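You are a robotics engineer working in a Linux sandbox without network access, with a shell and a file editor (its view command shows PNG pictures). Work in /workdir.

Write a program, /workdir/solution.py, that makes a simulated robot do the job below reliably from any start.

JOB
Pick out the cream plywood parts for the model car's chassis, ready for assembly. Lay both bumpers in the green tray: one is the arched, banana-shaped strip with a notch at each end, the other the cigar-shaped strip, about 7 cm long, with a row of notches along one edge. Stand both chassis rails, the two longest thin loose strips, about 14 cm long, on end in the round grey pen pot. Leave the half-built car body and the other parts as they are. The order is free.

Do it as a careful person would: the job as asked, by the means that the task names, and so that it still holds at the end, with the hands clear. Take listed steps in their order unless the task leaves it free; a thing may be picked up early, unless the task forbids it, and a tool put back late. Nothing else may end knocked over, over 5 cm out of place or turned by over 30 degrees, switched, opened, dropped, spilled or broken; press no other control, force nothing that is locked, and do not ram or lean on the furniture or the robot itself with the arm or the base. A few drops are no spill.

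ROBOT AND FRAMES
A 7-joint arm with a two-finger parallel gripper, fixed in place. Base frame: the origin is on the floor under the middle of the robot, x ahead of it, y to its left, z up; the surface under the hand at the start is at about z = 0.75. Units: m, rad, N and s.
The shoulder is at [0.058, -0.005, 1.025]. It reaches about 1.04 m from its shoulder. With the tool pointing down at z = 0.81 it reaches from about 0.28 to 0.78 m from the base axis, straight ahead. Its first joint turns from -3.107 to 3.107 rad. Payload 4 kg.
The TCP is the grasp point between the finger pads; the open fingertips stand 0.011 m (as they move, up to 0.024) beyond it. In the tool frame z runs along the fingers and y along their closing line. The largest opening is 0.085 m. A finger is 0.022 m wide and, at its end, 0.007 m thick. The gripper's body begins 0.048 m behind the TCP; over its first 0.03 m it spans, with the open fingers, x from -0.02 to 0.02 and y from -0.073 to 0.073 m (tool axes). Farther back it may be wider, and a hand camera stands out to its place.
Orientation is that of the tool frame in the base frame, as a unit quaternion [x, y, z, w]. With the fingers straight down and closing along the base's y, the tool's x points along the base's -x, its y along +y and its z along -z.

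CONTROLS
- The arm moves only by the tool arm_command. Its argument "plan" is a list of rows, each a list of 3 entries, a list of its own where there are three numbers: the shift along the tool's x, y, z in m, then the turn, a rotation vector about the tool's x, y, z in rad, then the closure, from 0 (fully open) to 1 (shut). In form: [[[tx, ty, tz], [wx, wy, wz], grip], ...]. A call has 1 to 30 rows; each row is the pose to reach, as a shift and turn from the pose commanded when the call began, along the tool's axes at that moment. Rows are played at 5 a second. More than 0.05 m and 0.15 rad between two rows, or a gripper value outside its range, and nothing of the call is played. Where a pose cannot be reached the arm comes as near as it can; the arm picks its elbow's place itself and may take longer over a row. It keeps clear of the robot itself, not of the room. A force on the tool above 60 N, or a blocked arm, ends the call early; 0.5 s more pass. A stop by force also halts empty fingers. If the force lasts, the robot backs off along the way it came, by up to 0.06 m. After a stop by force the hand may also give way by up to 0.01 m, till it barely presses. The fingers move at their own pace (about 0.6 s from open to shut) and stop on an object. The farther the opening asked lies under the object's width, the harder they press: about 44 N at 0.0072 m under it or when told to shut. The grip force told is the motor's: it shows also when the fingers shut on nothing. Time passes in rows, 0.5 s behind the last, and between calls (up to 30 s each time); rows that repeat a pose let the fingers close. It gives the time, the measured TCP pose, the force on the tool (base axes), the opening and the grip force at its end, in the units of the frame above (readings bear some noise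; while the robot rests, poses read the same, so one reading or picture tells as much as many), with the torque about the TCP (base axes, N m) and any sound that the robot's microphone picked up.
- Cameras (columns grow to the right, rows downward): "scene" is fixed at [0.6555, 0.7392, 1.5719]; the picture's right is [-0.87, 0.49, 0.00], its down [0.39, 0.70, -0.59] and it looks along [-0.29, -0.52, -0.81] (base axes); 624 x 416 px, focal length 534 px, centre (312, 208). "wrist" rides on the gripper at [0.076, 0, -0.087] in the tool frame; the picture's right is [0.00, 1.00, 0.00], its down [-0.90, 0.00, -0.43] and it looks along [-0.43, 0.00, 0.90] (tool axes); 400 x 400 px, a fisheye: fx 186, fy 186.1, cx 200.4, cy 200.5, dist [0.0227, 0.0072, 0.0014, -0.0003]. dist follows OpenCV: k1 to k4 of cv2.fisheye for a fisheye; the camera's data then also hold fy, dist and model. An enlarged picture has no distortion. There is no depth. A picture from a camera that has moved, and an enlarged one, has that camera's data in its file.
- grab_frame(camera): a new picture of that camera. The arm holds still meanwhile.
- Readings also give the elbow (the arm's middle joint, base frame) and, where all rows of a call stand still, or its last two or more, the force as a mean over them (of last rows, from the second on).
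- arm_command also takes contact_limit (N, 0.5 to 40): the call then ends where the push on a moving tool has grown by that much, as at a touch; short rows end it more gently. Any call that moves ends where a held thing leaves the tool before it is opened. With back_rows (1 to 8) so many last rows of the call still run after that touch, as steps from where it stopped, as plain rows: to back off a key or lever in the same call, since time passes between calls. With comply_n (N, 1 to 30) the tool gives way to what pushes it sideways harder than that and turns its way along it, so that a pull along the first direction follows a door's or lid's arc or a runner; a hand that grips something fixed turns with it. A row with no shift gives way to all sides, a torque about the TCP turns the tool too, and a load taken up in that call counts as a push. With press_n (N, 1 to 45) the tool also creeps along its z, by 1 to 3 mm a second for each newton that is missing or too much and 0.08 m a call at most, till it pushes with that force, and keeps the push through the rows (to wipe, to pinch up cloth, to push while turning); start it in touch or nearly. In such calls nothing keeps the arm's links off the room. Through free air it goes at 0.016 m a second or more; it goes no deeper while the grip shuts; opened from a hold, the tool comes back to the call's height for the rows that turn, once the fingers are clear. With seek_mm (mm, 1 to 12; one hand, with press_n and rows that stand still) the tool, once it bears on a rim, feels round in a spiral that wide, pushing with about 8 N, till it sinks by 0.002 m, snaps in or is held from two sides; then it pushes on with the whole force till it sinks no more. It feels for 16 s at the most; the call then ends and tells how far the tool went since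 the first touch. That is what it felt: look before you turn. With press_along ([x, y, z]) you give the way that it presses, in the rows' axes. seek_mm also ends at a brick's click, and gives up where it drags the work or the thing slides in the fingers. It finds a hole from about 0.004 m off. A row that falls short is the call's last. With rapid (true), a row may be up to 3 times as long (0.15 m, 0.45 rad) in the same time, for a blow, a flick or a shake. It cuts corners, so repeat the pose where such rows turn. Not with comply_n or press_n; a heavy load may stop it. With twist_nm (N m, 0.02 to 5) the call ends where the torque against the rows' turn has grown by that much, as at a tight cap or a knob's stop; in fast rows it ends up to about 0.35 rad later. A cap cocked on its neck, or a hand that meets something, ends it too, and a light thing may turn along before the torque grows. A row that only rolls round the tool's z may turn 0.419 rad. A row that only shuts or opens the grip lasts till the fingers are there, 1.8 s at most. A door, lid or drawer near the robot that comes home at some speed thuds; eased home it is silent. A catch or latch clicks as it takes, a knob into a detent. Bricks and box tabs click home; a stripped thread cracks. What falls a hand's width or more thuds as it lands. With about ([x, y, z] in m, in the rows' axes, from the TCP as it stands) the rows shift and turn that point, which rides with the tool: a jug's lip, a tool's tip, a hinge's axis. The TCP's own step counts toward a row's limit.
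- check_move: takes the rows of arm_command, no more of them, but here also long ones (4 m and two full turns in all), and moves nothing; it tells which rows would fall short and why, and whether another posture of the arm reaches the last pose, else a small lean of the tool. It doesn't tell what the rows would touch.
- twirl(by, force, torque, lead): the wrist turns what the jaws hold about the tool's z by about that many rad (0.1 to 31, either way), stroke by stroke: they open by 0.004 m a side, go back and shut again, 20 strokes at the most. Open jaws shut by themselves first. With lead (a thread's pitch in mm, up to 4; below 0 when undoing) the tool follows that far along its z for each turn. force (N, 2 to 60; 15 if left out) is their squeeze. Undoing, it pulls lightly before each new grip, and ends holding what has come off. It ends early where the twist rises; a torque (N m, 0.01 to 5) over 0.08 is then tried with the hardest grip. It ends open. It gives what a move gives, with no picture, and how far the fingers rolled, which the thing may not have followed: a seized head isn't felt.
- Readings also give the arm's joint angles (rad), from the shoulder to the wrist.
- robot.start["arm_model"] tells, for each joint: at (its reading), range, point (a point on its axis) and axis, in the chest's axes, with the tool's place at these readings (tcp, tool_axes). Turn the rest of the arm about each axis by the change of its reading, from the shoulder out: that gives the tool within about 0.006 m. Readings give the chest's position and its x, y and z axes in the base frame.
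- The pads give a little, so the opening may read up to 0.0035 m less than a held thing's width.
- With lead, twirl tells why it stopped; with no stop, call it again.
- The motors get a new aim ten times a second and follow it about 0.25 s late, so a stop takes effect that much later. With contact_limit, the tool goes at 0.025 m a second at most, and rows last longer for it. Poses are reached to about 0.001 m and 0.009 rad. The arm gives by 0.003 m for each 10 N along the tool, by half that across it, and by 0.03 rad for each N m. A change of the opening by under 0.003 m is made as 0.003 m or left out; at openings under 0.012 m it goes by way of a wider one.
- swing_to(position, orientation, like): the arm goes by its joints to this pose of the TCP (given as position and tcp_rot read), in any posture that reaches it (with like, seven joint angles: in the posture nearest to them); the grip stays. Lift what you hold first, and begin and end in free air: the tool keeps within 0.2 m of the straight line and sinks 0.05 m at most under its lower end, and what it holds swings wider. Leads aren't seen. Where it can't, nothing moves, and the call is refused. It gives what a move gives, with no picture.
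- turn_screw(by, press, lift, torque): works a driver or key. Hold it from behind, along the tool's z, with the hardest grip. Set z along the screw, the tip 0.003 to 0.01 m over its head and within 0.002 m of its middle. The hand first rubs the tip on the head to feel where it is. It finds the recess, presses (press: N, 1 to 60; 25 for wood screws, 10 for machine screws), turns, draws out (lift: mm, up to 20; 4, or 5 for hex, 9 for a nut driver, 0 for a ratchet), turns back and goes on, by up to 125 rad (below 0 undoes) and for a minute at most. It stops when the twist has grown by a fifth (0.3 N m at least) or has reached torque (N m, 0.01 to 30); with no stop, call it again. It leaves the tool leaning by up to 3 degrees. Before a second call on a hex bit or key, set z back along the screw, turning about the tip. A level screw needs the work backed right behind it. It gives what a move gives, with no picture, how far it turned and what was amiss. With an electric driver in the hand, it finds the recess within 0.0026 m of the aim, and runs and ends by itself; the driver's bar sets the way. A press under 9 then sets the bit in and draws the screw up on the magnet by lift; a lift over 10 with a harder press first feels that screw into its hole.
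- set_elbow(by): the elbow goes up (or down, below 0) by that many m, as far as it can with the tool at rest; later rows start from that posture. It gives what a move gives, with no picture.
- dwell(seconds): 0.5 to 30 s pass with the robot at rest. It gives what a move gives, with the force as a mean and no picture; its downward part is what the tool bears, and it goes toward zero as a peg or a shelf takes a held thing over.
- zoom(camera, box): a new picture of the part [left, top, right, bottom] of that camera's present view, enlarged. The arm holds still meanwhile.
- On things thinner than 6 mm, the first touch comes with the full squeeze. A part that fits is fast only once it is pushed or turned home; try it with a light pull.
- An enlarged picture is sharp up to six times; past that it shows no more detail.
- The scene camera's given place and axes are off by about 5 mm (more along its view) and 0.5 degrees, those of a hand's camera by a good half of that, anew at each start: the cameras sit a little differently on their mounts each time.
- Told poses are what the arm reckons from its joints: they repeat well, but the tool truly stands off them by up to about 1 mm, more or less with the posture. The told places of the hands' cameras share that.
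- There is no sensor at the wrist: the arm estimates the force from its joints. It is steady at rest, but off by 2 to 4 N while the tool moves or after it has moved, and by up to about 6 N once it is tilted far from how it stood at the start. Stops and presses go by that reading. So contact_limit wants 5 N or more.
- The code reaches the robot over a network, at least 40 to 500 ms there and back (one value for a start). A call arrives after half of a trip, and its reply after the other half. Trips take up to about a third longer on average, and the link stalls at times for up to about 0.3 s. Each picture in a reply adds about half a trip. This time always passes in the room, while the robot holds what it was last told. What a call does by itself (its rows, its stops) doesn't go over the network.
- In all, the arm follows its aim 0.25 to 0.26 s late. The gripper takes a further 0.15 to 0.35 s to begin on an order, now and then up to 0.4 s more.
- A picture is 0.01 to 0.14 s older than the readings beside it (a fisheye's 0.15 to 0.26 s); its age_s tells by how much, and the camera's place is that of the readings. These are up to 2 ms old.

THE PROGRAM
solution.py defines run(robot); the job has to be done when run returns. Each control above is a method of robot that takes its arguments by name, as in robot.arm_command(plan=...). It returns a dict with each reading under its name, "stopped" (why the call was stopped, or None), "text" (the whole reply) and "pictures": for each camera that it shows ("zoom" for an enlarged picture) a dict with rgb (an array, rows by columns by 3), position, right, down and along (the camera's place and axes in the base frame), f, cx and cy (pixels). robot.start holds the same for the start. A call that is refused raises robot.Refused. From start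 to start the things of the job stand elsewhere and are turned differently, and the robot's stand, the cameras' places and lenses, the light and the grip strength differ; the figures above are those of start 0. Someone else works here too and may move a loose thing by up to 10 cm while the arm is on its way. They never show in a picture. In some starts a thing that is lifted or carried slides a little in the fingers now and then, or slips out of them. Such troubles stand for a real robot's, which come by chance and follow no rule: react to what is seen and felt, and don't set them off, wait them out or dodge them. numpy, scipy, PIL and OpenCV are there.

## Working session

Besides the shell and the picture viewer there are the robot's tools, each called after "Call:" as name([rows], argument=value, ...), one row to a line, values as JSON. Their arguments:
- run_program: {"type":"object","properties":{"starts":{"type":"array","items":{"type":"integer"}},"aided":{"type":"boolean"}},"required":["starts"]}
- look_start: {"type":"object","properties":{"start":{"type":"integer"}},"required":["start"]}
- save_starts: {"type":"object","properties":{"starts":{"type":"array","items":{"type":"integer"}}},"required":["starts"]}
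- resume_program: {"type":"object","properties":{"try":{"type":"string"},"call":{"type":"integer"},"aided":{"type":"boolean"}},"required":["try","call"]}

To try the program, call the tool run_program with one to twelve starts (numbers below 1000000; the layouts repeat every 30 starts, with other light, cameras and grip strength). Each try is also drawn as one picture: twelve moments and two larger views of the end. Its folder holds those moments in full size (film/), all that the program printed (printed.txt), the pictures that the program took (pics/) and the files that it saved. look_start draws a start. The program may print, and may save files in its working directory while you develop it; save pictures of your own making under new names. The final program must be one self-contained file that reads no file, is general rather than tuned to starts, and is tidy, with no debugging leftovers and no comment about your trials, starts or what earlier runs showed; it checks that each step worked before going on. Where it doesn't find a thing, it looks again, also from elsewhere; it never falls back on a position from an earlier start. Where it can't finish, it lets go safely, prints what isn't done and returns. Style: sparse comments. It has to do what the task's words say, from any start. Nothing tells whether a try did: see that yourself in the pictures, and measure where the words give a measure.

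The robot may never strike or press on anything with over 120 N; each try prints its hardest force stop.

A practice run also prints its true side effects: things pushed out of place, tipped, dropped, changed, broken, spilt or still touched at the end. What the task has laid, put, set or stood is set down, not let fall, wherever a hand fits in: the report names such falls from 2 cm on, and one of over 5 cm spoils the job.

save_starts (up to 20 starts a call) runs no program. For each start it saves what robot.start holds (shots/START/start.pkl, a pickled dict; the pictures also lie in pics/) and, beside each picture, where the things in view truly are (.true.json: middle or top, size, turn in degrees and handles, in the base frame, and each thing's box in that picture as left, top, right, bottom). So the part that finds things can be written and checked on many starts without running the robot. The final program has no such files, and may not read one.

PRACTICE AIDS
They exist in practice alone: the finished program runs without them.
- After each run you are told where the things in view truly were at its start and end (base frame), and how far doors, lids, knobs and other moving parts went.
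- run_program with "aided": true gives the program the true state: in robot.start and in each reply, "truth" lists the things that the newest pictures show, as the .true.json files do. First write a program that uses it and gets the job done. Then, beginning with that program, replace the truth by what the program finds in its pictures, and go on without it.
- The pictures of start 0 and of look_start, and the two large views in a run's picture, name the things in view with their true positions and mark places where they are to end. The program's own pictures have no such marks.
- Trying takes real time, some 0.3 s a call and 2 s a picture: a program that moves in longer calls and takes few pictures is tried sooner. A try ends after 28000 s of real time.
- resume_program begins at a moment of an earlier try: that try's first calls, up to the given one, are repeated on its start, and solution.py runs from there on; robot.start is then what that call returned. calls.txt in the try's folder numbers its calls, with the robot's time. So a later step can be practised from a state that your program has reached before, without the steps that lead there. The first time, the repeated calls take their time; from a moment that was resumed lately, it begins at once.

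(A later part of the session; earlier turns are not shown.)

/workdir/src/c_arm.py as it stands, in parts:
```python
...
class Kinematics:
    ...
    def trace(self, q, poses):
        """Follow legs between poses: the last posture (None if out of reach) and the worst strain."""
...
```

Call:
run_program(starts=[1,25,3], aided=true)

```text
start 1: the program ran to its end; ended at 362 s after 162 calls; force stops 0; side effects: none; picture: runs/014_start1/film.png
truly, at the start (base frame, m): front bumper middle [0.648, 0.404, 0.751], turned 33.0 degrees; parts tray top [0.713, 0.182, 0.751], turned 130.0 degrees; rear bumper middle [0.641, 0.444, 0.751], turned -4.0 degrees; chassis rail middle [0.545, 0.167, 0.751], turned -103.0 degrees; pen pot middle [0.503, 0.461, 0.799], turned -2.0 degrees; chassis rail middle [0.276, 0.374, 0.751], turned -126.0 degrees
truly, at the end (base frame, m): front bumper middle [0.697, 0.201, 0.753], turned 2.0 degrees; parts tray top [0.714, 0.182, 0.751], turned 130.0 degrees; rear bumper middle [0.74, 0.16, 0.753], turned 46.0 degrees; chassis rail middle [0.509, 0.466, 0.81], turned -102.0 degrees; pen pot middle [0.503, 0.461, 0.799], turned -2.0 degrees; chassis rail middle [0.494, 0.483, 0.819], turned -93.0 degrees; parts tray middle [0.714, 0.182, 0.758], turned 130.0 degrees; spoked wheel middle [0.768, 0.369, 0.751], turned 51.0 degrees; spoked wheel middle [0.802, 0.405, 0.751], turned 55.0 degrees; floor plate middle [0.775, 0.423, 0.754], turned -78.0 degrees; seat side middle [0.755, 0.435, 0.751], turned -23.0 degrees; spoked wheel middle [0.798, 0.445, 0.751], turned 39.0 degrees; wing mirror middle [0.739, 0.47, 0.751], turned -71.0 degrees; spoked wheel middle [0.826, 0.432, 0.751], turned 1.0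 degrees; plywood sheet middle [0.962, 0.205, 0.751], turned 37.0 degrees; dashboard middle [0.654, 0.5, 0.751], turned -64.0 degrees
#162 Both bumpers lie in the tray and both rails stand in the pot.
#162 cpu 88

start 25: the program ran to its end; ended at 1577 s after 792 calls; force stops 0; side effects: rail was dropped, not set down; picture: runs/014_start25/film.png
truly, at the start (base frame, m): front bumper middle [0.577, 0.403, 0.751], turned 33.0 degrees; parts tray top [0.725, 0.125, 0.751], turned 46.0 degrees; rear bumper middle [0.571, 0.444, 0.751], turned -4.0 degrees; chassis rail middle [0.808, 0.024, 0.751], turned -28.0 degrees; pen pot middle [0.28, 0.567, 0.799], turned 107.0 degrees; chassis rail middle [0.073, 0.445, 0.751], turned -170.0 degrees
truly, at the end (base frame, m): front bumper middle [0.708, 0.107, 0.753], turned -12.0 degrees; parts tray top [0.725, 0.125, 0.751], turned 46.0 degrees; rear bumper middle [0.736, 0.137, 0.753], turned -12.0 degrees; chassis rail middle [0.279, 0.572, 0.81], turned -68.0 degrees; pen pot middle [0.281, 0.566, 0.799], turned 107.0 degrees; chassis rail middle [0.361, 0.651, 0.754], turned -170.0 degrees; parts tray middle [0.725, 0.125, 0.758], turned 46.0 degrees; spoked wheel middle [0.697, 0.369, 0.751], turned 51.0 degrees; plywood sheet middle [0.891, 0.205, 0.751], turned 37.0 degrees; hub disc middle [0.898, 0.256, 0.751], turned 37.0 degrees; spoked wheel middle [0.731, 0.405, 0.751], turned 55.0 degrees; floor plate middle [0.704, 0.423, 0.754], turned -78.0 degrees; seat side middle [0.684, 0.435, 0.751], turned -23.0 degrees; spoked wheel middle [0.756, 0.432, 0.751], turned 1.0 degrees; spoked wheel middle [0.727, 0.445, 0.751], turned 39.0 degrees; wing mirror middle [0.668,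 0.47, 0.751], turned -71.0 degrees
#150 chassis rail: there is no way into the pot
#182 chassis rail: there is no way into the pot
#212 chassis rail: there is no way into the pot
#242 chassis rail: there is no way into the pot
#272 chassis rail: there is no way into the pot
#361 chassis rail: it could not be put into the pot
#409 chassis rail: there is no way into the pot
#442 chassis rail: there is no way into the pot
#473 chassis rail: there is no way into the pot
#503 chassis rail: there is no way into the pot
#533 chassis rail: there is no way into the pot
#617 chassis rail: it could not be put into the pot
#619 while backing off: the part slipped out of the fingers
#721 chassis rail: the part slipped out of the fingers
#784 chassis rail: not found
#792 Not in place: chassis rail
#792 cpu 510

start 3: the program ran to its end; ended at 820 s after 365 calls; force stops 0; side effects: none; picture: runs/014_start3/film.png
truly, at the start (base frame, m): front bumper middle [0.643, -0.123, 0.751], turned -12.0 degrees; parts tray top [0.521, -0.29, 0.751], turned -147.0 degrees; rear bumper middle [0.667, -0.09, 0.751], turned -49.0 degrees; chassis rail middle [0.372, -0.227, 0.751], turned 94.0 degrees; pen pot middle [0.571, 0.025, 0.799], turned 88.0 degrees; chassis rail middle [0.336, -0.112, 0.751], turned 88.0 degrees; parts tray middle [0.521, -0.29, 0.758], turned -147.0 degrees
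truly, at the end (base frame, m): front bumper middle [0.542, -0.277, 0.753], turned -24.0 degrees; parts tray top [0.521, -0.29, 0.751], turned -147.0 degrees; rear bumper middle [0.499, -0.305, 0.753], turned -72.0 degrees; chassis rail middle [0.576, 0.031, 0.81], turned 90.0 degrees; pen pot middle [0.571, 0.025, 0.799], turned 88.0 degrees; chassis rail middle [0.568, 0.018, 0.81], turned 104.0 degrees; parts tray middle [0.521, -0.29, 0.758], turned -147.0 degrees; spoked wheel middle [0.704, -0.232, 0.751], turned 6.0 degrees; floor plate middle [0.747, -0.199, 0.754], turned -123.0 degrees; seat side middle [0.742, -0.176, 0.751], turned -68.0 degrees; spoked wheel middle [0.753, -0.232, 0.751], turned 10.0 degrees; wing mirror middle [0.755, -0.14, 0.751], turned -116.0 degrees; dashboard middle [0.716, -0.059, 0.751], turned -109.0 degrees; spoked wheel middle [0.779, -0.2, 0.751], turned -6.0 degrees; spoked wheel middle [0.789, -0.23, 0.751], turned -44.0 degrees; hub disc middle [0.751, -0.098, 0.751], turned -30.0 degrees
#123 chassis rail: there is no way into the pot
#286 chassis rail: not found
#357 chassis rail: not found
#365 Not in place: chassis rail
#365 cpu 401
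```

```bash
cd /workdir && cat > dev/tr.sh <<'E'
#!/bin/bash
# tr.sh RUN FROM TO
awk -v a=$2 -v b=$3 '{ if (match($0,/^   #[0-9]+/)) n=substr($0,5,RLENGTH-4)+0; if (n>=a && n<=b) print }' /workdir/runs/$1/trace.txt | grep -v -e find_parts -e find_tray -e ' zoom ' -e grab_frame -e ' dwell ' | sed -e 's/ F=\[[^]]*\]//' -e 's/np.float64//g' -e 's/arm_command //' -e 's/STOP stopped in row/STOP/' | cut -c1-${4:-200}
E
chmod +x dev/tr.sh; dev/tr.sh 014_start25 95 182 260
```

```text
   #95 rows=10 t=199.9 p=[0.7577, 0.0521, 0.8861] gap=0.0256 g=0.1 q=[0.39, 0.82, 0.34, 1.31, 0.14, 0.64, -0.81]  
 find_pot -> [[0.8615, 0.1535], 0.2761] (0.4s)
   #97 rows=4 t=202.2 p=[0.7573, 0.0522, 0.8061] gap=0.0256 g=0.1 q=[0.4, 0.94, 0.35, 1.36, 0.14, 0.48, -0.85]  
 confirm -> <chassi c=[0.8108, 0.022, 0.753] yaw=-28.5 pitch=0.0 s=0.972> (0.1s)
   #100 rows=1 t=204.6 p=[0.7573, 0.0518, 0.8063] gap=0.0256 g=0.0 q=[0.4, 0.94, 0.35, 1.36, 0.14, 0.48, -0.85]  
   #101 rows=6 t=206.4 p=[0.7564, 0.0522, 0.7811] gap=0.0256 g=0.1 q=[0.41, 0.98, 0.36, 1.37, 0.13, 0.43, -0.87]  
   #102 rows=11 t=208.9 p=[0.7569, 0.052, 0.777] gap=0.0259 g=0.1 q=[0.41, 0.99, 0.36, 1.37, 0.13, 0.42, -0.87] STOP 10: the force on the tool changed by as much as was asked; the commanded po 
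 touch -> 0.0007 (0.0s)
   #103 rows=1 t=210.3 p=[0.7567, 0.052, 0.7774] gap=0.0128 g=17.2 q=[0.41, 0.99, 0.36, 1.37, 0.13, 0.42, -0.87]  
   #104 rows=1 t=211.1 p=[0.7567, 0.052, 0.7774] gap=0.0128 g=17.1 q=[0.41, 0.99, 0.36, 1.37, 0.13, 0.42, -0.87]  
   #105 rows=4 t=212.5 p=[0.7574, 0.0514, 0.8066] gap=0.0128 g=16.2 q=[0.4, 0.94, 0.35, 1.36, 0.13, 0.48, -0.85]  
 fit_held -> <chassi c=[0.8105, 0.0225, 0.7829] yaw=-28.5 pitch=0.4 s=0.998> (0.6s)
 route -> [<Pose [0.7562, 0.0516, 0.807] [-28.5, 30.0, 0.0]>, <Pose [0.2824, 0.6196, 1.0255] [-71.7, -28.6, 0.0]>, <Pose [0.2824, 0.6196, 1.0255] [-71.7, -28.6, 0.0]>] (0.1s)
   #108 check every row is in reach
   #109 rows=24 t=220.3 p=[0.4051, 0.4731, 0.9694] gap=0.0128 g=17.0 q=[0.93, 0.66, 0.21, 1.2, -0.38, 1.25, -1.71]  
   #110 rows=9 t=222.7 p=[0.2821, 0.6199, 1.0252] gap=0.0128 g=16.6 q=[1.14, 0.61, 0.16, 1.19, -0.54, 1.06, -2.07]  
 fit_held -> <chassi c=[0.2829, 0.6134, 0.9577] yaw=-74.0 pitch=-65.9 s=0.800> (0.7s)
 find_pot -> [[0.2819, 0.5623], 2.0754] (0.7s)
 route -> [<Pose [0.2824, 0.6196, 1.0255] [-71.7, -28.6, 0.0]>, <Pose [0.2839, 0.5999, 1.0332] [-71.6, -28.6, 0.0]>, <Pose [0.2839, 0.5999, 1.0332] [-71.6, -28.6, 0.0]>] (0.0s)
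   #114 check every row is in reach
   #115 rows=3 t=227.5 p=[0.284, 0.5994, 1.0328] gap=0.0128 g=17.0 q=[1.12, 0.57, 0.16, 1.24, -0.54, 1.06, -2.05]  
 fit_held -> <chassi c=[0.2851, 0.5932, 0.9663] yaw=-73.9 pitch=-65.4 s=0.832> (0.6s)
 find_pot -> [[0.2826, 0.5624], 2.1330] (0.9s)
   #119 rows=2 t=232.2 p=[0.2915, 0.5777, 1.0366] gap=0.0128 g=17.2 q=[0.96, 0.49, 0.05, 1.47, -0.74, 0.9, -1.78]  
   #120 rows=29 t=238.6 p=[0.2916, 0.578, 0.8938] gap=0.0128 g=16.4 q=[0.86, 0.68, -0.1, 1.66, -0.95, 0.6, -1.43]  
   #121 rows=21 t=242.0 p=[0.291, 0.5784, 0.8863] gap=0.0128 g=17.3 q=[0.86, 0.7, -0.11, 1.66, -0.97, 0.59, -1.41] STOP 14: the force on the tool changed by as much as was asked; the commanded po 
 touch -> -0.0001 (0.0s)
 find_pot -> [[0.2819, 0.5651], 1.9037] (0.8s)
   #123 rows=1 t=244.5 p=[0.2909, 0.5774, 0.8862] gap=0.0253 g=0.0 q=[0.86, 0.7, -0.11, 1.67, -0.97, 0.58, -1.4]  
   #124 rows=5 t=246.1 p=[0.3011, 0.5479, 0.9242] gap=0.0253 g=0.1 q=[0.82, 0.6, -0.08, 1.7, -0.92, 0.67, -1.44]  
 stand -> True (1.3s)
   #125 rows=2 t=247.1 p=[0.3016, 0.5472, 0.9549] gap=0.0253 g=0.0 q=[0.84, 0.55, -0.05, 1.66, -0.87, 0.74, -1.52]  
   #126 rows=24 t=252.6 p=[0.2507, 0.4981, 0.9549] gap=0.0253 g=0.1 q=[1.07, 0.64, -0.24, 1.28, 0.14, 1.27, -0.29]  
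   #127 rows=1 t=253.4 p=[0.249, 0.4959, 0.954] gap=0.0253 g=0.0 q=[1.06, 0.61, -0.26, 1.33, 0.16, 1.22, -0.22]  
 find_pot -> [[0.2814, 0.5674], 1.6623] (0.7s)
 find_standing -> [[[0.2934, 0.5394, 0.753], [0.2649, 0.6117, 0.8658]]] (0.2s)
 count_standing -> 1 (1.2s)
   #131 rows=7 t=258.1 p=[0.0698, 0.355, 0.9547] gap=0.0253 g=0.0 q=[1.2, 0.25, -0.42, 1.92, 0.13, 1.0, -0.3]  
 find_pot -> [[0.2819, 0.5646], 0.7295] (0.6s)
 find -> [<chassi c=[0.0741, 0.4488, 0.753] yaw=-169.9 pitch=0.0 s=0.839>, view] (7.1s)
   #135 check every row is in reach
 choose_grasp -> Grasp(along=-0.057, facing=1, tilt=(0.5235987755982988)) (0.6s)
   #136 rows=1 t=268.2 p=[0.0708, 0.3551, 0.9544] gap=0.0253 g=0.0 q=[1.2, 0.25, -0.42, 1.92, 0.12, 1.0, -0.3]  
   #137 rows=23 t=273.6 p=[0.1353, 0.4592, 0.8856] gap=0.0253 g=0.0 q=[0.7, 0.91, -0.84, 1.44, 0.15, 1.23, 1.88]  
 find_pot -> [[0.1136, 0.3229], 0.2905] (0.6s)
   #139 rows=4 t=276.0 p=[0.1357, 0.4593, 0.8049] gap=0.0253 g=0.0 q=[0.71, 1.03, -0.78, 1.49, 0.22, 1.07, 1.91]  
 confirm -> <chassi c=[0.0703, 0.4443, 0.753] yaw=-169.8 pitch=0.0 s=0.889> (0.2s)
   #142 rows=1 t=278.6 p=[0.1321, 0.4548, 0.8059] gap=0.0253 g=0.1 q=[0.71, 1.02, -0.79, 1.52, 0.22, 1.05, 1.9]  
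   #143 rows=6 t=280.3 p=[0.1317, 0.4546, 0.7805] gap=0.0253 g=0.0 q=[0.72, 1.06, -0.76, 1.52, 0.22, 1.01, 1.92]  
   #144 rows=11 t=282.7 p=[0.1319, 0.455, 0.7759] gap=0.0253 g=0.0 q=[0.72, 1.06, -0.75, 1.52, 0.22, 1.0, 1.92] STOP 9: the force on the tool changed by as much as was asked; the commanded pos 
 touch -> -0.0004 (0.0s)
   #145 rows=1 t=284.1 p=[0.132, 0.4551, 0.7763] gap=0.0128 g=16.6 q=[0.73, 1.06, -0.75, 1.52, 0.22, 1.0, 1.92]  
   #146 rows=1 t=284.9 p=[0.132, 0.4551, 0.7763] gap=0.0128 g=16.9 q=[0.73, 1.06, -0.75, 1.52, 0.22, 1.0, 1.92]  
   #147 rows=4 t=286.3 p=[0.1321, 0.4548, 0.8064] gap=0.0128 g=17.2 q=[0.71, 1.01, -0.78, 1.52, 0.2, 1.05, 1.91]  
 fit_held -> <chassi c=[0.0706, 0.4435, 0.7835] yaw=-170.0 pitch=-0.0 s=0.999> (0.5s)
 route -> [<Pose [0.1314, 0.4553, 0.9059] [190.2, 30.0, 0.0]>, <Pose [0.2567, 0.5958, 1.0266] [-71.5, -28.6, 0.0]>, <Pose [0.2567, 0.5958, 1.0266] [-71.5, -28.6, 0.0]>] (0.2s)
   #150 check would fall short: row 6, 7, 8 (row 6: joint 6, 7 at its end (1 is at the shoulder); short by 0.011 m and 1.501 rad; another posture of the arm reaches the last pose)
>> chassis rail: there is no way into the pot
   #151 rows=2 t=289.8 p=[0.1316, 0.4546, 0.8265] gap=0.0128 g=16.8 q=[0.71, 0.98, -0.79, 1.51, 0.19, 1.09, 1.9]  
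 route -> [<Pose [0.1314, 0.4553, 0.8317] [190.2, 30.0, 0.0]>, <Pose [0.1315, 0.4555, 0.8317] [190.2, 29.9, 0.0]>, <Pose [0.1315, 0.4555, 0.8067] [190.2, 29.9, 0.0]>] (0.0s)
   #152 rows=4 t=291.2 p=[0.1318, 0.4548, 0.8069] gap=0.0128 g=16.9 q=[0.71, 1.01, -0.78, 1.52, 0.21, 1.06, 1.91]  
   #153 rows=5 t=292.9 p=[0.1316, 0.4548, 0.7866] gap=0.0128 g=16.4 q=[0.72, 1.05, -0.77, 1.52, 0.22, 1.02, 1.92]  
   #154 rows=21 t=296.2 p=[0.1321, 0.4552, 0.7765] gap=0.0128 g=16.5 q=[0.72, 1.07, -0.76, 1.52, 0.23, 1.0, 1.92] STOP 14: the force on the tool changed by as much as was asked; the commanded po 
 touch -> -0.0002 (0.0s)
   #155 rows=1 t=297.4 p=[0.1321, 0.4552, 0.7764] gap=0.0211 g=0.1 q=[0.72, 1.07, -0.76, 1.52, 0.23, 1.0, 1.92]  
   #156 rows=7 t=299.4 p=[0.1313, 0.4548, 0.9549] gap=0.0211 g=0.1 q=[0.68, 0.81, -0.89, 1.38, 0.11, 1.36, 1.85]  
   #157 rows=3 t=300.6 p=[0.1317, 0.4545, 1.005] gap=0.0211 g=0.1 q=[0.68, 0.76, -0.92, 1.29, 0.08, 1.48, 1.83]  
   #158 swing_to rows=0 t=307.1 p=[0.1103, 0.3827, 1.0048] gap=0.0211 g=0.0 q=[1.37, 0.23, -0.08, 1.73, 0.02, 1.18, -0.17]  
   #159 rows=2 t=308.1 p=[0.1103, 0.3818, 0.9541] gap=0.0211 g=0.0 q=[1.4, 0.29, -0.05, 1.84, 0.02, 1.02, -0.16]  
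 find_pot -> [[0.2809, 0.5674], 1.0070] (0.4s)
   #163 rows=2 t=317.5 p=[0.0617, 0.3733, 0.9552] gap=0.0211 g=0.1 q=[1.48, 0.26, -0.11, 1.87, 0.04, 1.01, -0.2]  
 find_pot -> [[0.2783, 0.5651], 0.8390] (0.5s)
 find -> [<chassi c=[0.0741, 0.4483, 0.753] yaw=-170.0 pitch=0.0 s=0.839>, view] (9.3s)
   #167 check every row is in reach
 choose_grasp -> Grasp(along=-0.057, facing=1, tilt=(0.3490658503988659)) (0.4s)
   #168 rows=1 t=323.4 p=[0.0621, 0.3732, 0.9554] gap=0.0253 g=0.0 q=[1.48, 0.26, -0.11, 1.87, 0.03, 1.01, -0.19]  
   #169 rows=22 t=328.4 p=[0.1317, 0.4591, 0.8864] gap=0.0253 g=0.0 q=[0.92, 0.71, -0.49, 1.53, -0.0, 1.12, 1.99]  
 find_pot -> [[0.1021, 0.3291], 0.3180] (0.5s)
   #171 rows=4 t=330.6 p=[0.1314, 0.4587, 0.8057] gap=0.0253 g=0.0 q=[0.94, 0.84, -0.47, 1.6, 0.04, 0.93, 2.0]  
 confirm -> <chassi c=[0.0705, 0.4439, 0.753] yaw=-170.0 pitch=0.0 s=0.894> (0.2s)
   #174 rows=1 t=333.1 p=[0.1282, 0.4545, 0.806] gap=0.0253 g=0.2 q=[0.94, 0.83, -0.48, 1.62, 0.04, 0.91, 1.99]  
   #175 rows=6 t=334.9 p=[0.1281, 0.4545, 0.7815] gap=0.0253 g=0.1 q=[0.95, 0.87, -0.46, 1.63, 0.05, 0.86, 2.0]  
   #176 rows=11 t=337.5 p=[0.1289, 0.4546, 0.7764] gap=0.0253 g=0.0 q=[0.95, 0.88, -0.45, 1.63, 0.05, 0.85, 2.0] STOP 10: the force on the tool changed by as much as was asked; the commanded po 
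 touch -> 0.0000 (0.0s)
   #177 rows=1 t=338.9 p=[0.1289, 0.4547, 0.7767] gap=0.0128 g=16.3 q=[0.95, 0.88, -0.45, 1.63, 0.05, 0.85, 2.0]  
   #178 rows=1 t=339.7 p=[0.1289, 0.4547, 0.7768] gap=0.0128 g=17.1 q=[0.95, 0.88, -0.45, 1.63, 0.05, 0.85, 2.0]  
   #179 rows=4 t=341.1 p=[0.1287, 0.4548, 0.8066] gap=0.0128 g=16.6 q=[0.94, 0.83, -0.47, 1.62, 0.04, 0.91, 1.99]  
 fit_held -> <chassi c=[0.0701, 0.4438, 0.7831] yaw=-169.7 pitch=-0.1 s=0.993> (0.4s)
 route -> [<Pose [0.1286, 0.4542, 0.9064] [190.0, 20.0, 0.0]>, <Pose [0.2466, 0.6133, 1.0145] [-71.2, -28.6, 0.0]>, <Pose [0.2466, 0.6133, 1.0145] [-71.2, -28.6, 0.0]>] (0.1s)
   #182 check would fall short: row 6, 7, 8, 9 (row 6: joint 6, 7 at its end (1 is at the shoulder); short by 0.01 m and 1.379 rad; another posture of the arm reaches the last pose)
>> chassis rail: there is no way into the pot
```

View /workdir/runs/014_start25/film.png

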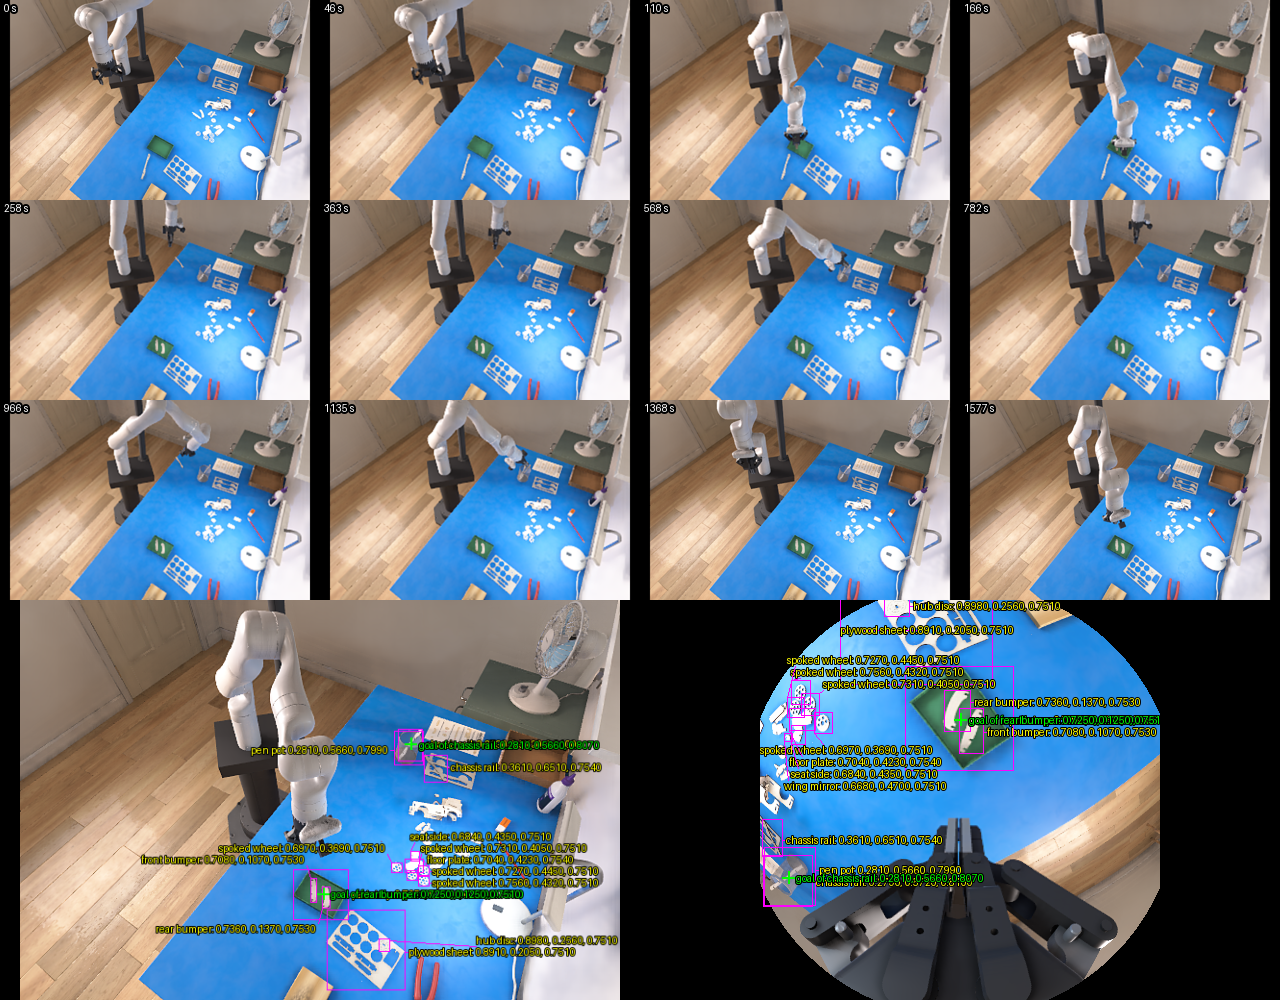

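```bash
cd /workdir && dev/tr.sh 014_start25 296 365 215 | sed -e 's/: the force on.*//' ; echo; grep -m6 -e 'gap=0.01[3-7]' runs/014_start25/trace.txt | cut -c1-140;  grep -h -m8 -e 'gap=0.01[2-7]' runs/014_start1/trace.txt runs/014_start3/trace.txt | cut -c1-120
```

```text
   #296 rows=11 t=545.4 p=[0.0101, 0.4367, 0.7769] gap=0.0211 g=0.0 q=[1.75, 0.85, -0.42, 1.81, 1.0, 1.03, -2.66] STOP 9
 touch -> 0.0004 (0.0s)
   #297 rows=1 t=546.8 p=[0.01, 0.4367, 0.7772] gap=0.0099 g=18.3 q=[1.75, 0.85, -0.42, 1.81, 1.0, 1.03, -2.66]  
   #298 rows=1 t=547.6 p=[0.0101, 0.4367, 0.7772] gap=0.0099 g=17.9 q=[1.75, 0.85, -0.42, 1.81, 1.0, 1.03, -2.66]  
   #299 rows=4 t=549.0 p=[0.0096, 0.4364, 0.8075] gap=0.0099 g=18.2 q=[1.74, 0.8, -0.44, 1.8, 0.95, 1.08, -2.6]  
 fit_held -> <chassi c=[0.0752, 0.4453, 0.7846] yaw=-171.2 pitch=-1.1 s=0.999> (0.8s)
 route -> [<Pose [0.0102, 0.4366, 0.8819] [9.4, 30.0, 0.0]>, <Pose [0.2608, 0.6028, 1.0293] [-71.6, -28.6, 0.0]>, <Pose [0.2608, 0.6028, 1.0293] [-71.6, -28.6, 0.0]>] (0.1s)
   #302 check every row is in reach
   #303 rows=23 t=556.8 p=[0.2612, 0.603, 1.0296] gap=0.0099 g=18.5 q=[0.78, 0.61, -0.55, 1.27, -0.01, 0.94, -2.42]  
 fit_held -> <chassi c=[0.2639, 0.5877, 0.9607] yaw=108.2 pitch=58.0 s=0.736> (0.8s)
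 find_pot -> [[0.2821, 0.5619], 1.6879] (0.7s)
   #307 rows=4 t=561.8 p=[0.2713, 0.5561, 1.0406] gap=0.0099 g=18.1 q=[0.31, 0.58, -0.89, 1.66, -0.32, 0.56, -2.0]  
   #308 rows=29 t=568.2 p=[0.2721, 0.5563, 0.8977] gap=0.0099 g=18.3 q=[0.33, 0.86, -0.89, 1.83, -0.25, 0.21, -1.86]  
   #309 rows=21 t=572.3 p=[0.2717, 0.5567, 0.8881] gap=0.0099 g=17.9 q=[0.32, 0.89, -0.9, 1.83, -0.25, 0.18, -1.84] STOP 17
 touch -> -0.0020 (0.0s)
 find_pot -> [[0.3039, 0.6208], 0.8703] (0.8s)
   #311 rows=11 t=576.4 p=[0.272, 0.5557, 1.0399] gap=0.0099 g=18.2 q=[0.3, 0.58, -0.9, 1.66, -0.32, 0.56, -2.01]  
 stand -> False (1.2s)
 route -> [<Pose [0.2716, 0.556, 1.0401] [-71.6, -46.8, 0.0]>, <Pose [0.2584, 0.5961, 1.0304] [-71.7, -28.6, 0.0]>, <Pose [0.2584, 0.5961, 1.0304] [-71.7, -28.6, 0.0]>] (0.0s)
   #312 check every row is in reach
   #313 rows=6 t=578.4 p=[0.2588, 0.5956, 1.0296] gap=0.0099 g=18.0 q=[0.78, 0.59, -0.53, 1.3, -0.04, 0.92, -2.41]  
 fit_held -> <chassi c=[0.2621, 0.5799, 0.9617] yaw=108.1 pitch=57.0 s=0.743> (0.9s)
 find_pot -> [[0.2819, 0.5621], 1.7659] (0.6s)
   #317 rows=4 t=583.3 p=[0.2698, 0.5593, 1.0391] gap=0.0099 g=18.0 q=[0.34, 0.57, -0.86, 1.65, -0.34, 0.57, -2.0]  
   #318 rows=29 t=589.7 p=[0.2706, 0.5591, 0.8967] gap=0.0099 g=18.3 q=[0.35, 0.85, -0.87, 1.82, -0.29, 0.22, -1.83]  
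   #319 rows=21 t=593.3 p=[0.2702, 0.5598, 0.8877] gap=0.0099 g=18.1 q=[0.34, 0.88, -0.88, 1.83, -0.29, 0.19, -1.81] STOP 15
 touch -> -0.0014 (0.0s)
 find_pot -> [[0.3021, 0.6231], 0.8911] (0.5s)
   #321 rows=11 t=597.0 p=[0.2693, 0.559, 1.0391] gap=0.0099 g=18.2 q=[0.34, 0.57, -0.85, 1.65, -0.35, 0.58, -1.99]  
 stand -> False (0.8s)
 route -> [<Pose [0.27, 0.5592, 1.0391] [-71.7, -46.5, 0.0]>, <Pose [0.257, 0.5981, 1.0288] [-71.6, -28.6, 0.0]>, <Pose [0.257, 0.5981, 1.0288] [-71.6, -28.6, 0.0]>] (0.0s)
   #322 check every row is in reach
   #323 rows=6 t=599.0 p=[0.2569, 0.5984, 1.0288] gap=0.0099 g=18.2 q=[0.8, 0.59, -0.5, 1.3, -0.07, 0.92, -2.39]  
 fit_held -> <chassi c=[0.2603, 0.5825, 0.9611] yaw=107.5 pitch=56.6 s=0.736> (0.7s)
 find_pot -> [[0.2822, 0.5621], 1.7073] (0.7s)
   #327 rows=4 t=603.7 p=[0.2719, 0.5579, 1.0385] gap=0.0099 g=18.0 q=[0.32, 0.58, -0.86, 1.67, -0.4, 0.55, -1.93]  
   #328 rows=29 t=610.1 p=[0.2712, 0.5577, 0.8962] gap=0.0099 g=17.9 q=[0.33, 0.87, -0.88, 1.83, -0.36, 0.19, -1.74]  
   #329 rows=21 t=613.7 p=[0.2715, 0.5584, 0.8871] gap=0.0099 g=17.9 q=[0.33, 0.89, -0.88, 1.84, -0.36, 0.18, -1.73] STOP 15
 touch -> -0.0015 (0.0s)
 find_pot -> [[0.3064, 0.6305], 0.8829] (0.7s)
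   #331 rows=11 t=617.7 p=[0.2719, 0.5581, 1.0394] gap=0.0099 g=18.5 q=[0.32, 0.57, -0.85, 1.67, -0.41, 0.56, -1.93]  
 stand -> False (1.1s)
 route -> [<Pose [0.2719, 0.5577, 1.0386] [-71.6, -47.7, 0.0]>, <Pose [0.2581, 0.5991, 1.0278] [-71.7, -28.6, 0.0]>, <Pose [0.2581, 0.5991, 1.0278] [-71.7, -28.6, 0.0]>] (0.0s)
   #332 check every row is in reach
   #333 rows=6 t=619.8 p=[0.2579, 0.5994, 1.0278] gap=0.0099 g=18.4 q=[0.82, 0.59, -0.47, 1.29, -0.09, 0.93, -2.37]  
 fit_held -> <chassi c=[0.2617, 0.5822, 0.9595] yaw=108.0 pitch=55.9 s=0.743> (0.7s)
 find_pot -> [[0.282, 0.5618], 1.7908] (0.8s)
   #337 rows=4 t=624.5 p=[0.2712, 0.5569, 1.0396] gap=0.0099 g=17.8 q=[0.33, 0.56, -0.83, 1.67, -0.45, 0.56, -1.89]  
   #338 rows=29 t=630.9 p=[0.2713, 0.557, 0.8973] gap=0.0099 g=18.6 q=[0.32, 0.87, -0.9, 1.84, -0.34, 0.19, -1.76]  
   #339 rows=21 t=634.6 p=[0.2707, 0.5587, 0.8878] gap=0.0099 g=17.7 q=[0.32, 0.9, -0.9, 1.84, -0.34, 0.16, -1.74] STOP 15
 touch -> -0.0019 (0.0s)
 find_pot -> [[0.3063, 0.6304], 0.9305] (0.6s)
   #341 rows=11 t=638.5 p=[0.2709, 0.5578, 1.0407] gap=0.0099 g=18.2 q=[0.3, 0.58, -0.88, 1.67, -0.4, 0.54, -1.93]  
 stand -> False (1.0s)
 route -> [<Pose [0.2712, 0.5571, 1.0397] [-71.7, -48.2, 0.0]>, <Pose [0.257, 0.5999, 1.0283] [-71.7, -28.6, 0.0]>, <Pose [0.257, 0.5999, 1.0283] [-71.7, -28.6, 0.0]>] (0.0s)
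   #342 check every row is in reach
   #343 rows=6 t=640.6 p=[0.2567, 0.6008, 1.0279] gap=0.0099 g=18.1 q=[0.82, 0.59, -0.47, 1.28, -0.07, 0.94, -2.39]  
 fit_held -> <chassi c=[0.2612, 0.5829, 0.9604] yaw=108.2 pitch=54.6 s=0.731> (0.6s)
 find_pot -> [[0.282, 0.5623], 1.6647] (0.9s)
   #347 rows=4 t=645.5 p=[0.2696, 0.5583, 1.0397] gap=0.0099 g=18.1 q=[0.32, 0.57, -0.86, 1.68, -0.44, 0.55, -1.9]  
   #348 rows=29 t=652.0 p=[0.2702, 0.5583, 0.8975] gap=0.0099 g=18.4 q=[0.31, 0.88, -0.91, 1.84, -0.35, 0.18, -1.75]  
   #349 rows=21 t=655.8 p=[0.2711, 0.5587, 0.8876] gap=0.0099 g=18.2 q=[0.3, 0.92, -0.92, 1.85, -0.34, 0.15, -1.73] STOP 16
 touch -> -0.0018 (0.0s)
 find_pot -> [[0.303, 0.6264], 0.9229] (0.6s)
   #351 rows=11 t=659.6 p=[0.2709, 0.5584, 1.0388] gap=0.0099 g=18.1 q=[0.3, 0.59, -0.89, 1.68, -0.41, 0.53, -1.92]  
 stand -> False (1.0s)
 route -> [<Pose [0.2705, 0.5581, 1.0394] [-71.7, -48.6, 0.0]>, <Pose [0.256, 0.6017, 1.0274] [-71.6, -28.6, 0.0]>, <Pose [0.256, 0.6017, 1.0274] [-71.6, -28.6, 0.0]>] (0.0s)
   #352 check every row is in reach
   #353 rows=6 t=661.6 p=[0.2564, 0.6014, 1.0262] gap=0.0099 g=18.5 q=[0.82, 0.6, -0.47, 1.29, -0.08, 0.93, -2.38]  
 fit_held -> <chassi c=[0.2597, 0.5836, 0.96] yaw=107.0 pitch=53.6 s=0.734> (0.5s)
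 find_pot -> [[0.2821, 0.5617], 1.6537] (0.6s)
   #357 rows=4 t=666.1 p=[0.2717, 0.5583, 1.0375] gap=0.0099 g=18.1 q=[0.3, 0.59, -0.88, 1.69, -0.45, 0.52, -1.87]  
   #358 rows=29 t=672.5 p=[0.2717, 0.558, 0.8956] gap=0.0099 g=18.1 q=[0.29, 0.91, -0.93, 1.84, -0.35, 0.17, -1.72]  
   #359 rows=21 t=675.7 p=[0.2716, 0.5592, 0.8874] gap=0.0099 g=17.2 q=[0.29, 0.93, -0.93, 1.85, -0.34, 0.15, -1.71] STOP 13
 touch -> -0.0007 (0.0s)
 find_pot -> [[0.2701, 0.6977], 0.3643] (0.6s)
   #361 rows=11 t=679.5 p=[0.2717, 0.558, 1.0379] gap=0.0099 g=18.3 q=[0.28, 0.6, -0.91, 1.69, -0.41, 0.52, -1.9]  
 stand -> False (1.0s)
>> chassis rail: it could not be put into the pot
   #362 rows=2 t=680.5 p=[0.2719, 0.5582, 1.058] gap=0.0099 g=18.5 q=[0.28, 0.57, -0.9, 1.66, -0.41, 0.57, -1.93]  
 route -> [<Pose [0.272, 0.558, 1.0581] [-71.6, -49.7, 0.0]>, <Pose [0.0118, 0.4378, 0.8831] [9.4, 24.9, 0.0]>, <Pose [0.0118, 0.4378, 0.8081] [9.4, 24.9, 0.0]>] (0.1s)
   #363 rows=24 t=686.0 p=[0.0115, 0.4375, 0.8077] gap=0.0099 g=18.3 q=[1.68, 0.76, -0.45, 1.82, 0.9, 1.0, -2.53]  
   #364 rows=5 t=687.6 p=[0.0118, 0.4384, 0.7879] gap=0.0099 g=17.6 q=[1.69, 0.8, -0.43, 1.82, 0.93, 0.96, -2.56]  
   #365 rows=21 t=691.3 p=[0.0116, 0.4382, 0.7774] gap=0.0099 g=18.2 q=[1.7, 0.82, -0.41, 1.83, 0.94, 0.94, -2.58] STOP 16
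 touch -> -0.0007 (0.0s)

   #34 arm_command rows=11 t=98.1 p=[0.5769, 0.4035, 0.7771] F=[0.8, -1.9, 1.5] gap=0.0163 g=3.0 q=[0.63, 0.89, -0.07, 1.48, 0.17, 0.42, -0.
   #35 arm_command rows=1 t=99.8 p=[0.5767, 0.4038, 0.7772] F=[2.4, -0.8, 2.3] gap=0.0163 g=19.2 q=[0.63, 0.89, -0.07, 1.48, 0.17, 0.41, -0.
   #36 arm_command rows=1 t=100.6 p=[0.5767, 0.4038, 0.7772] F=[2.4, -0.7, 2.4] gap=0.0163 g=19.1 q=[0.63, 0.89, -0.07, 1.48, 0.17, 0.41, -0
   #37 arm_command rows=4 t=102.0 p=[0.5769, 0.4042, 0.8068] F=[3.3, 0.3, -1.1] gap=0.0163 g=18.7 q=[0.62, 0.84, -0.08, 1.46, 0.17, 0.48, -0
   #38 dwell rows=0 t=103.3 p=[0.5768, 0.4041, 0.8068] F=[3.2, 0.5, -1.0] gap=0.0163 g=18.7 q=[0.62, 0.84, -0.08, 1.47, 0.17, 0.48, -0.17]  
   #41 arm_command rows=16 t=108.5 p=[0.708, 0.1056, 0.8076] F=[1.9, -1.1, -0.5] gap=0.0163 g=19.1 q=[0.32, 0.85, 0.17, 1.45, 0.02, 0.51, -0
   #33 arm_command rows=1 t=82.6 p=[0.6474, 0.4032, 0.7766] F=[1.0, 1.7, 1.2] gap=0.0165 g=18.9 q=[0.6, 0.99, 0.0, 1.23,
   #34 arm_command rows=1 t=83.9 p=[0.6473, 0.4032, 0.7766] F=[0.9, 1.6, 0.9] gap=0.0165 g=40.0 q=[0.6, 0.99, 0.0, 1.23,
   #35 arm_command rows=4 t=85.7 p=[0.6471, 0.4034, 0.8064] F=[0.6, 0.1, 0.4] gap=0.0165 g=40.1 q=[0.6, 0.94, 0.0, 1.22,
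   #36 dwell rows=0 t=87.5 p=[0.6471, 0.4034, 0.8065] F=[0.4, 0.3, 0.5] gap=0.0165 g=39.6 q=[0.6, 0.94, 0.0, 1.22, -0.04
   #39 arm_command rows=14 t=93.0 p=[0.6952, 0.1979, 0.8084] F=[0.9, -0.2, 1.9] gap=0.0165 g=39.7 q=[0.44, 0.86, 0.18, 1
   #40 dwell rows=0 t=94.8 p=[0.695, 0.198, 0.8083] F=[0.8, -0.3, 1.3] gap=0.0165 g=40.0 q=[0.44, 0.86, 0.18, 1.42, -0.1
   #43 arm_command rows=1 t=99.1 p=[0.6959, 0.201, 0.8076] F=[1.1, -0.6, 1.0] gap=0.0165 g=40.0 q=[0.45, 0.86, 0.19, 1.4
   #44 arm_command rows=5 t=101.1 p=[0.6966, 0.2013, 0.784] F=[0.4, 0.2, 1.6] gap=0.0165 g=39.5 q=[0.44, 0.9, 0.18, 1.42
   #33 arm_command rows=1 t=81.3 p=[0.6438, -0.1221, 0.776] F=[-0.9, 1.0, 2.0] gap=0.0165 g=19.2 q=[-0.25, 0.83, -0.05, 
   #34 arm_command rows=1 t=82.2 p=[0.6438, -0.122, 0.776] F=[-1.0, 1.1, 1.7] gap=0.0165 g=19.2 q=[-0.25, 0.83, -0.05, 1
   #35 arm_command rows=4 t=83.7 p=[0.6442, -0.1224, 0.8061] F=[-0.5, 2.0, 0.4] gap=0.0165 g=18.7 q=[-0.25, 0.78, -0.06,
   #36 dwell rows=0 t=85.1 p=[0.6441, -0.1223, 0.8057] F=[-0.4, 1.9, 0.4] gap=0.0165 g=19.6 q=[-0.25, 0.78, -0.06, 1.56,
   #39 arm_command rows=13 t=89.8 p=[0.5378, -0.2769, 0.8072] F=[-0.7, 1.6, 1.2] gap=0.0165 g=19.3 q=[-0.59, 0.71, -0.06
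   #40 dwell rows=0 t=91.3 p=[0.5379, -0.277, 0.8075] F=[-0.7, 1.7, 1.5] gap=0.0165 g=18.9 q=[-0.59, 0.71, -0.06, 1.72, 
   #43 arm_command rows=1 t=94.4 p=[0.5433, -0.2768, 0.8076] F=[-0.5, 1.9, 0.7] gap=0.0165 g=18.5 q=[-0.58, 0.71, -0.06,
   #44 arm_command rows=5 t=96.0 p=[0.5427, -0.2765, 0.7836] F=[-0.6, 0.9, 0.9] gap=0.0165 g=19.6 q=[-0.58, 0.76, -0.06,
```

```bash
cd /workdir && dev/tr.sh 014_start25 606 622 170 | sed -e 's/: the force on.*//' -e 's/ q=\[[^]]*\]//' ; echo ...; dev/tr.sh 014_start25 655 722 170 | sed -e 's/: the force on.*//' -e 's/ q=\[[^]]*\]//' | grep -v -e route -e check | tail -42; python3 - <<'E'
import pickle,cv2,numpy as np
log=pickle.load(open('runs/014_start25/log.pkl','rb'))
def pic(n):
    while 'pictures' not in log[n][2] or not log[n][2]['pictures']: n+=1
    p=log[n][2]['pictures']; return cv2.resize(list(p.values())[0]['rgb'],(480,480))
cv2.imwrite('dev/o.png',np.vstack([np.hstack([pic(n) for n in (305,306,310)]),np.hstack([pic(n) for n in (360,616,134)])])[...,::-1])
E
```

```text
 find_pot -> [[0.3055, 0.6346], 0.9513] (0.7s)
   #607 rows=10 t=1122.3 p=[0.2698, 0.5574, 1.0403] gap=0.0099 g=17.9  
 stand -> False (1.0s)
 route -> [<Pose [0.2699, 0.5582, 1.0407] [-71.8, -42.3, 0.0]>, <Pose [0.2598, 0.5887, 1.0341] [-71.6, -28.6, 0.0]>, <Pose [0.2598, 0.5887, 1.0341] [-71.6, -28.6, 0.0]>] 
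   #608 check every row is in reach
   #609 rows=5 t=1124.2 p=[0.2592, 0.5888, 1.0333] gap=0.0099 g=17.9  
 fit_held -> <chassi c=[0.2607, 0.5779, 0.9599] yaw=108.4 pitch=62.9 s=0.701> (0.8s)
 find_pot -> [[0.2824, 0.5621], 1.6243] (0.7s)
   #613 rows=3 t=1128.7 p=[0.2706, 0.554, 1.0444] gap=0.0099 g=17.3  
   #614 rows=29 t=1135.1 p=[0.2717, 0.554, 0.9023] gap=0.0099 g=17.3  
   #615 rows=21 t=1138.3 p=[0.2713, 0.5546, 0.8939] gap=0.0099 g=17.4 STOP 13
 touch -> -0.0004 (0.0s)
 find_pot -> [[0.3012, 0.6265], 0.9567] (0.5s)
   #617 rows=11 t=1142.0 p=[0.2717, 0.5539, 1.0444] gap=0.0099 g=17.5  
 stand -> False (0.8s)
>> chassis rail: it could not be put into the pot
   #618 rows=2 t=1143.0 p=[0.2709, 0.5537, 1.0644] gap=0.0099 g=17.3  
 route -> [<Pose [0.2722, 0.5542, 1.0643] [-71.6, -43.0, 0.0]>, <Pose [0.004, 0.4414, 0.8822] [6.7, 34.2, 0.0]>, <Pose [0.004, 0.4414, 0.8072] [6.7, 34.2, 0.0]>] (0.1s)
   #619 rows=24 t=1147.1 p=[0.0601, 0.4651, 0.9208] gap=0.0 g=18.6 STOP 17: the held thing left the tool; the commanded pos
>> while backing off: the part slipped out of the fingers
   #620 rows=2 t=1148.1 p=[0.0602, 0.4649, 0.9554] gap=0.0 g=18.8  
   #621 rows=14 t=1151.6 p=[0.2485, 0.4939, 0.9546] gap=0.0 g=18.8  
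 find_pot -> [[0.282, 0.5682], 1.6017] (0.6s)
...
 stand -> False (1.0s)
   #683 rows=6 t=1263.4 p=[0.275, 0.6046, 1.0285] gap=0.0099 g=18.9  
 fit_held -> <chassi c=[0.2816, 0.5912, 0.9609] yaw=122.6 pitch=56.5 s=0.749> (0.5s)
 find_pot -> [[0.2834, 0.5621], 1.9010] (0.8s)
   #687 rows=4 t=1268.0 p=[0.2979, 0.5686, 1.0383] gap=0.0099 g=19.3  
   #688 rows=29 t=1274.6 p=[0.2985, 0.5686, 0.8963] gap=0.0099 g=19.2  
   #689 rows=21 t=1277.9 p=[0.2985, 0.5688, 0.8885] gap=0.0099 g=18.7 STOP 14
 touch -> 0.0001 (0.0s)
 find_pot -> [[0.2213, 0.5858], 0.6566] (0.4s)
   #691 rows=10 t=1281.4 p=[0.2985, 0.5692, 1.0383] gap=0.0099 g=18.9  
 stand -> False (0.8s)
   #693 rows=6 t=1283.5 p=[0.2743, 0.6057, 1.0276] gap=0.0099 g=19.1  
 fit_held -> <chassi c=[0.2812, 0.5921, 0.9609] yaw=123.3 pitch=55.7 s=0.748> (0.7s)
 find_pot -> [[0.2832, 0.562], 1.9233] (0.6s)
   #697 rows=4 t=1288.3 p=[0.2978, 0.5686, 1.0377] gap=0.0099 g=19.0  
   #698 rows=29 t=1294.8 p=[0.2984, 0.569, 0.8954] gap=0.0099 g=19.1  
   #699 rows=21 t=1298.0 p=[0.2978, 0.5698, 0.8879] gap=0.0099 g=18.3 STOP 13
 touch -> 0.0001 (0.0s)
 find_pot -> [[0.2233, 0.587], 0.5860] (0.7s)
   #701 rows=10 t=1301.7 p=[0.2979, 0.5691, 1.0375] gap=0.0099 g=19.0  
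 stand -> False (1.1s)
   #703 rows=6 t=1303.8 p=[0.2739, 0.6059, 1.0275] gap=0.0099 g=18.7  
 fit_held -> <chassi c=[0.2812, 0.5918, 0.9612] yaw=123.5 pitch=54.6 s=0.755> (0.6s)
 find_pot -> [[0.2832, 0.5621], 1.8894] (0.7s)
   #707 rows=4 t=1308.5 p=[0.2971, 0.5697, 1.0374] gap=0.0099 g=19.2  
   #708 rows=29 t=1314.9 p=[0.2979, 0.5692, 0.8948] gap=0.0099 g=18.8  
   #709 rows=21 t=1318.2 p=[0.2977, 0.5701, 0.8884] gap=0.0099 g=19.3 STOP 13
 touch -> 0.0013 (0.0s)
 find_pot -> [[0.2266, 0.5912], 0.6452] (0.5s)
   #711 rows=10 t=1321.8 p=[0.2973, 0.5699, 1.0373] gap=0.0099 g=18.9  
 stand -> False (0.9s)
   #713 rows=6 t=1323.8 p=[0.2729, 0.6083, 1.0252] gap=0.0099 g=18.3  
 fit_held -> <chassi c=[0.2797, 0.5938, 0.9543] yaw=122.3 pitch=57.2 s=0.772> (0.9s)
 find_pot -> [[0.2835, 0.5621], 1.9127] (0.6s)
   #717 rows=4 t=1328.7 p=[0.3019, 0.5633, 1.0433] gap=0.0099 g=18.1  
   #718 rows=29 t=1335.1 p=[0.3028, 0.5639, 0.9004] gap=0.0099 g=18.1  
   #719 rows=21 t=1338.7 p=[0.3022, 0.5644, 0.891] gap=0.0099 g=18.1 STOP 15
 touch -> -0.0016 (0.0s)
 find_pot -> [[0.2281, 0.5919], 0.5534] (0.5s)
   #721 rows=11 t=1342.2 p=[0.3029, 0.5634, 1.0277] gap=0.0008 g=0.1 STOP 11: the held thing left the tool; the commanded 
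>> chassis rail: the part slipped out of the fingers
   #722 rows=23 t=1347.4 p=[0.2664, 0.4963, 0.9552] gap=0.0008 g=0.1  
```

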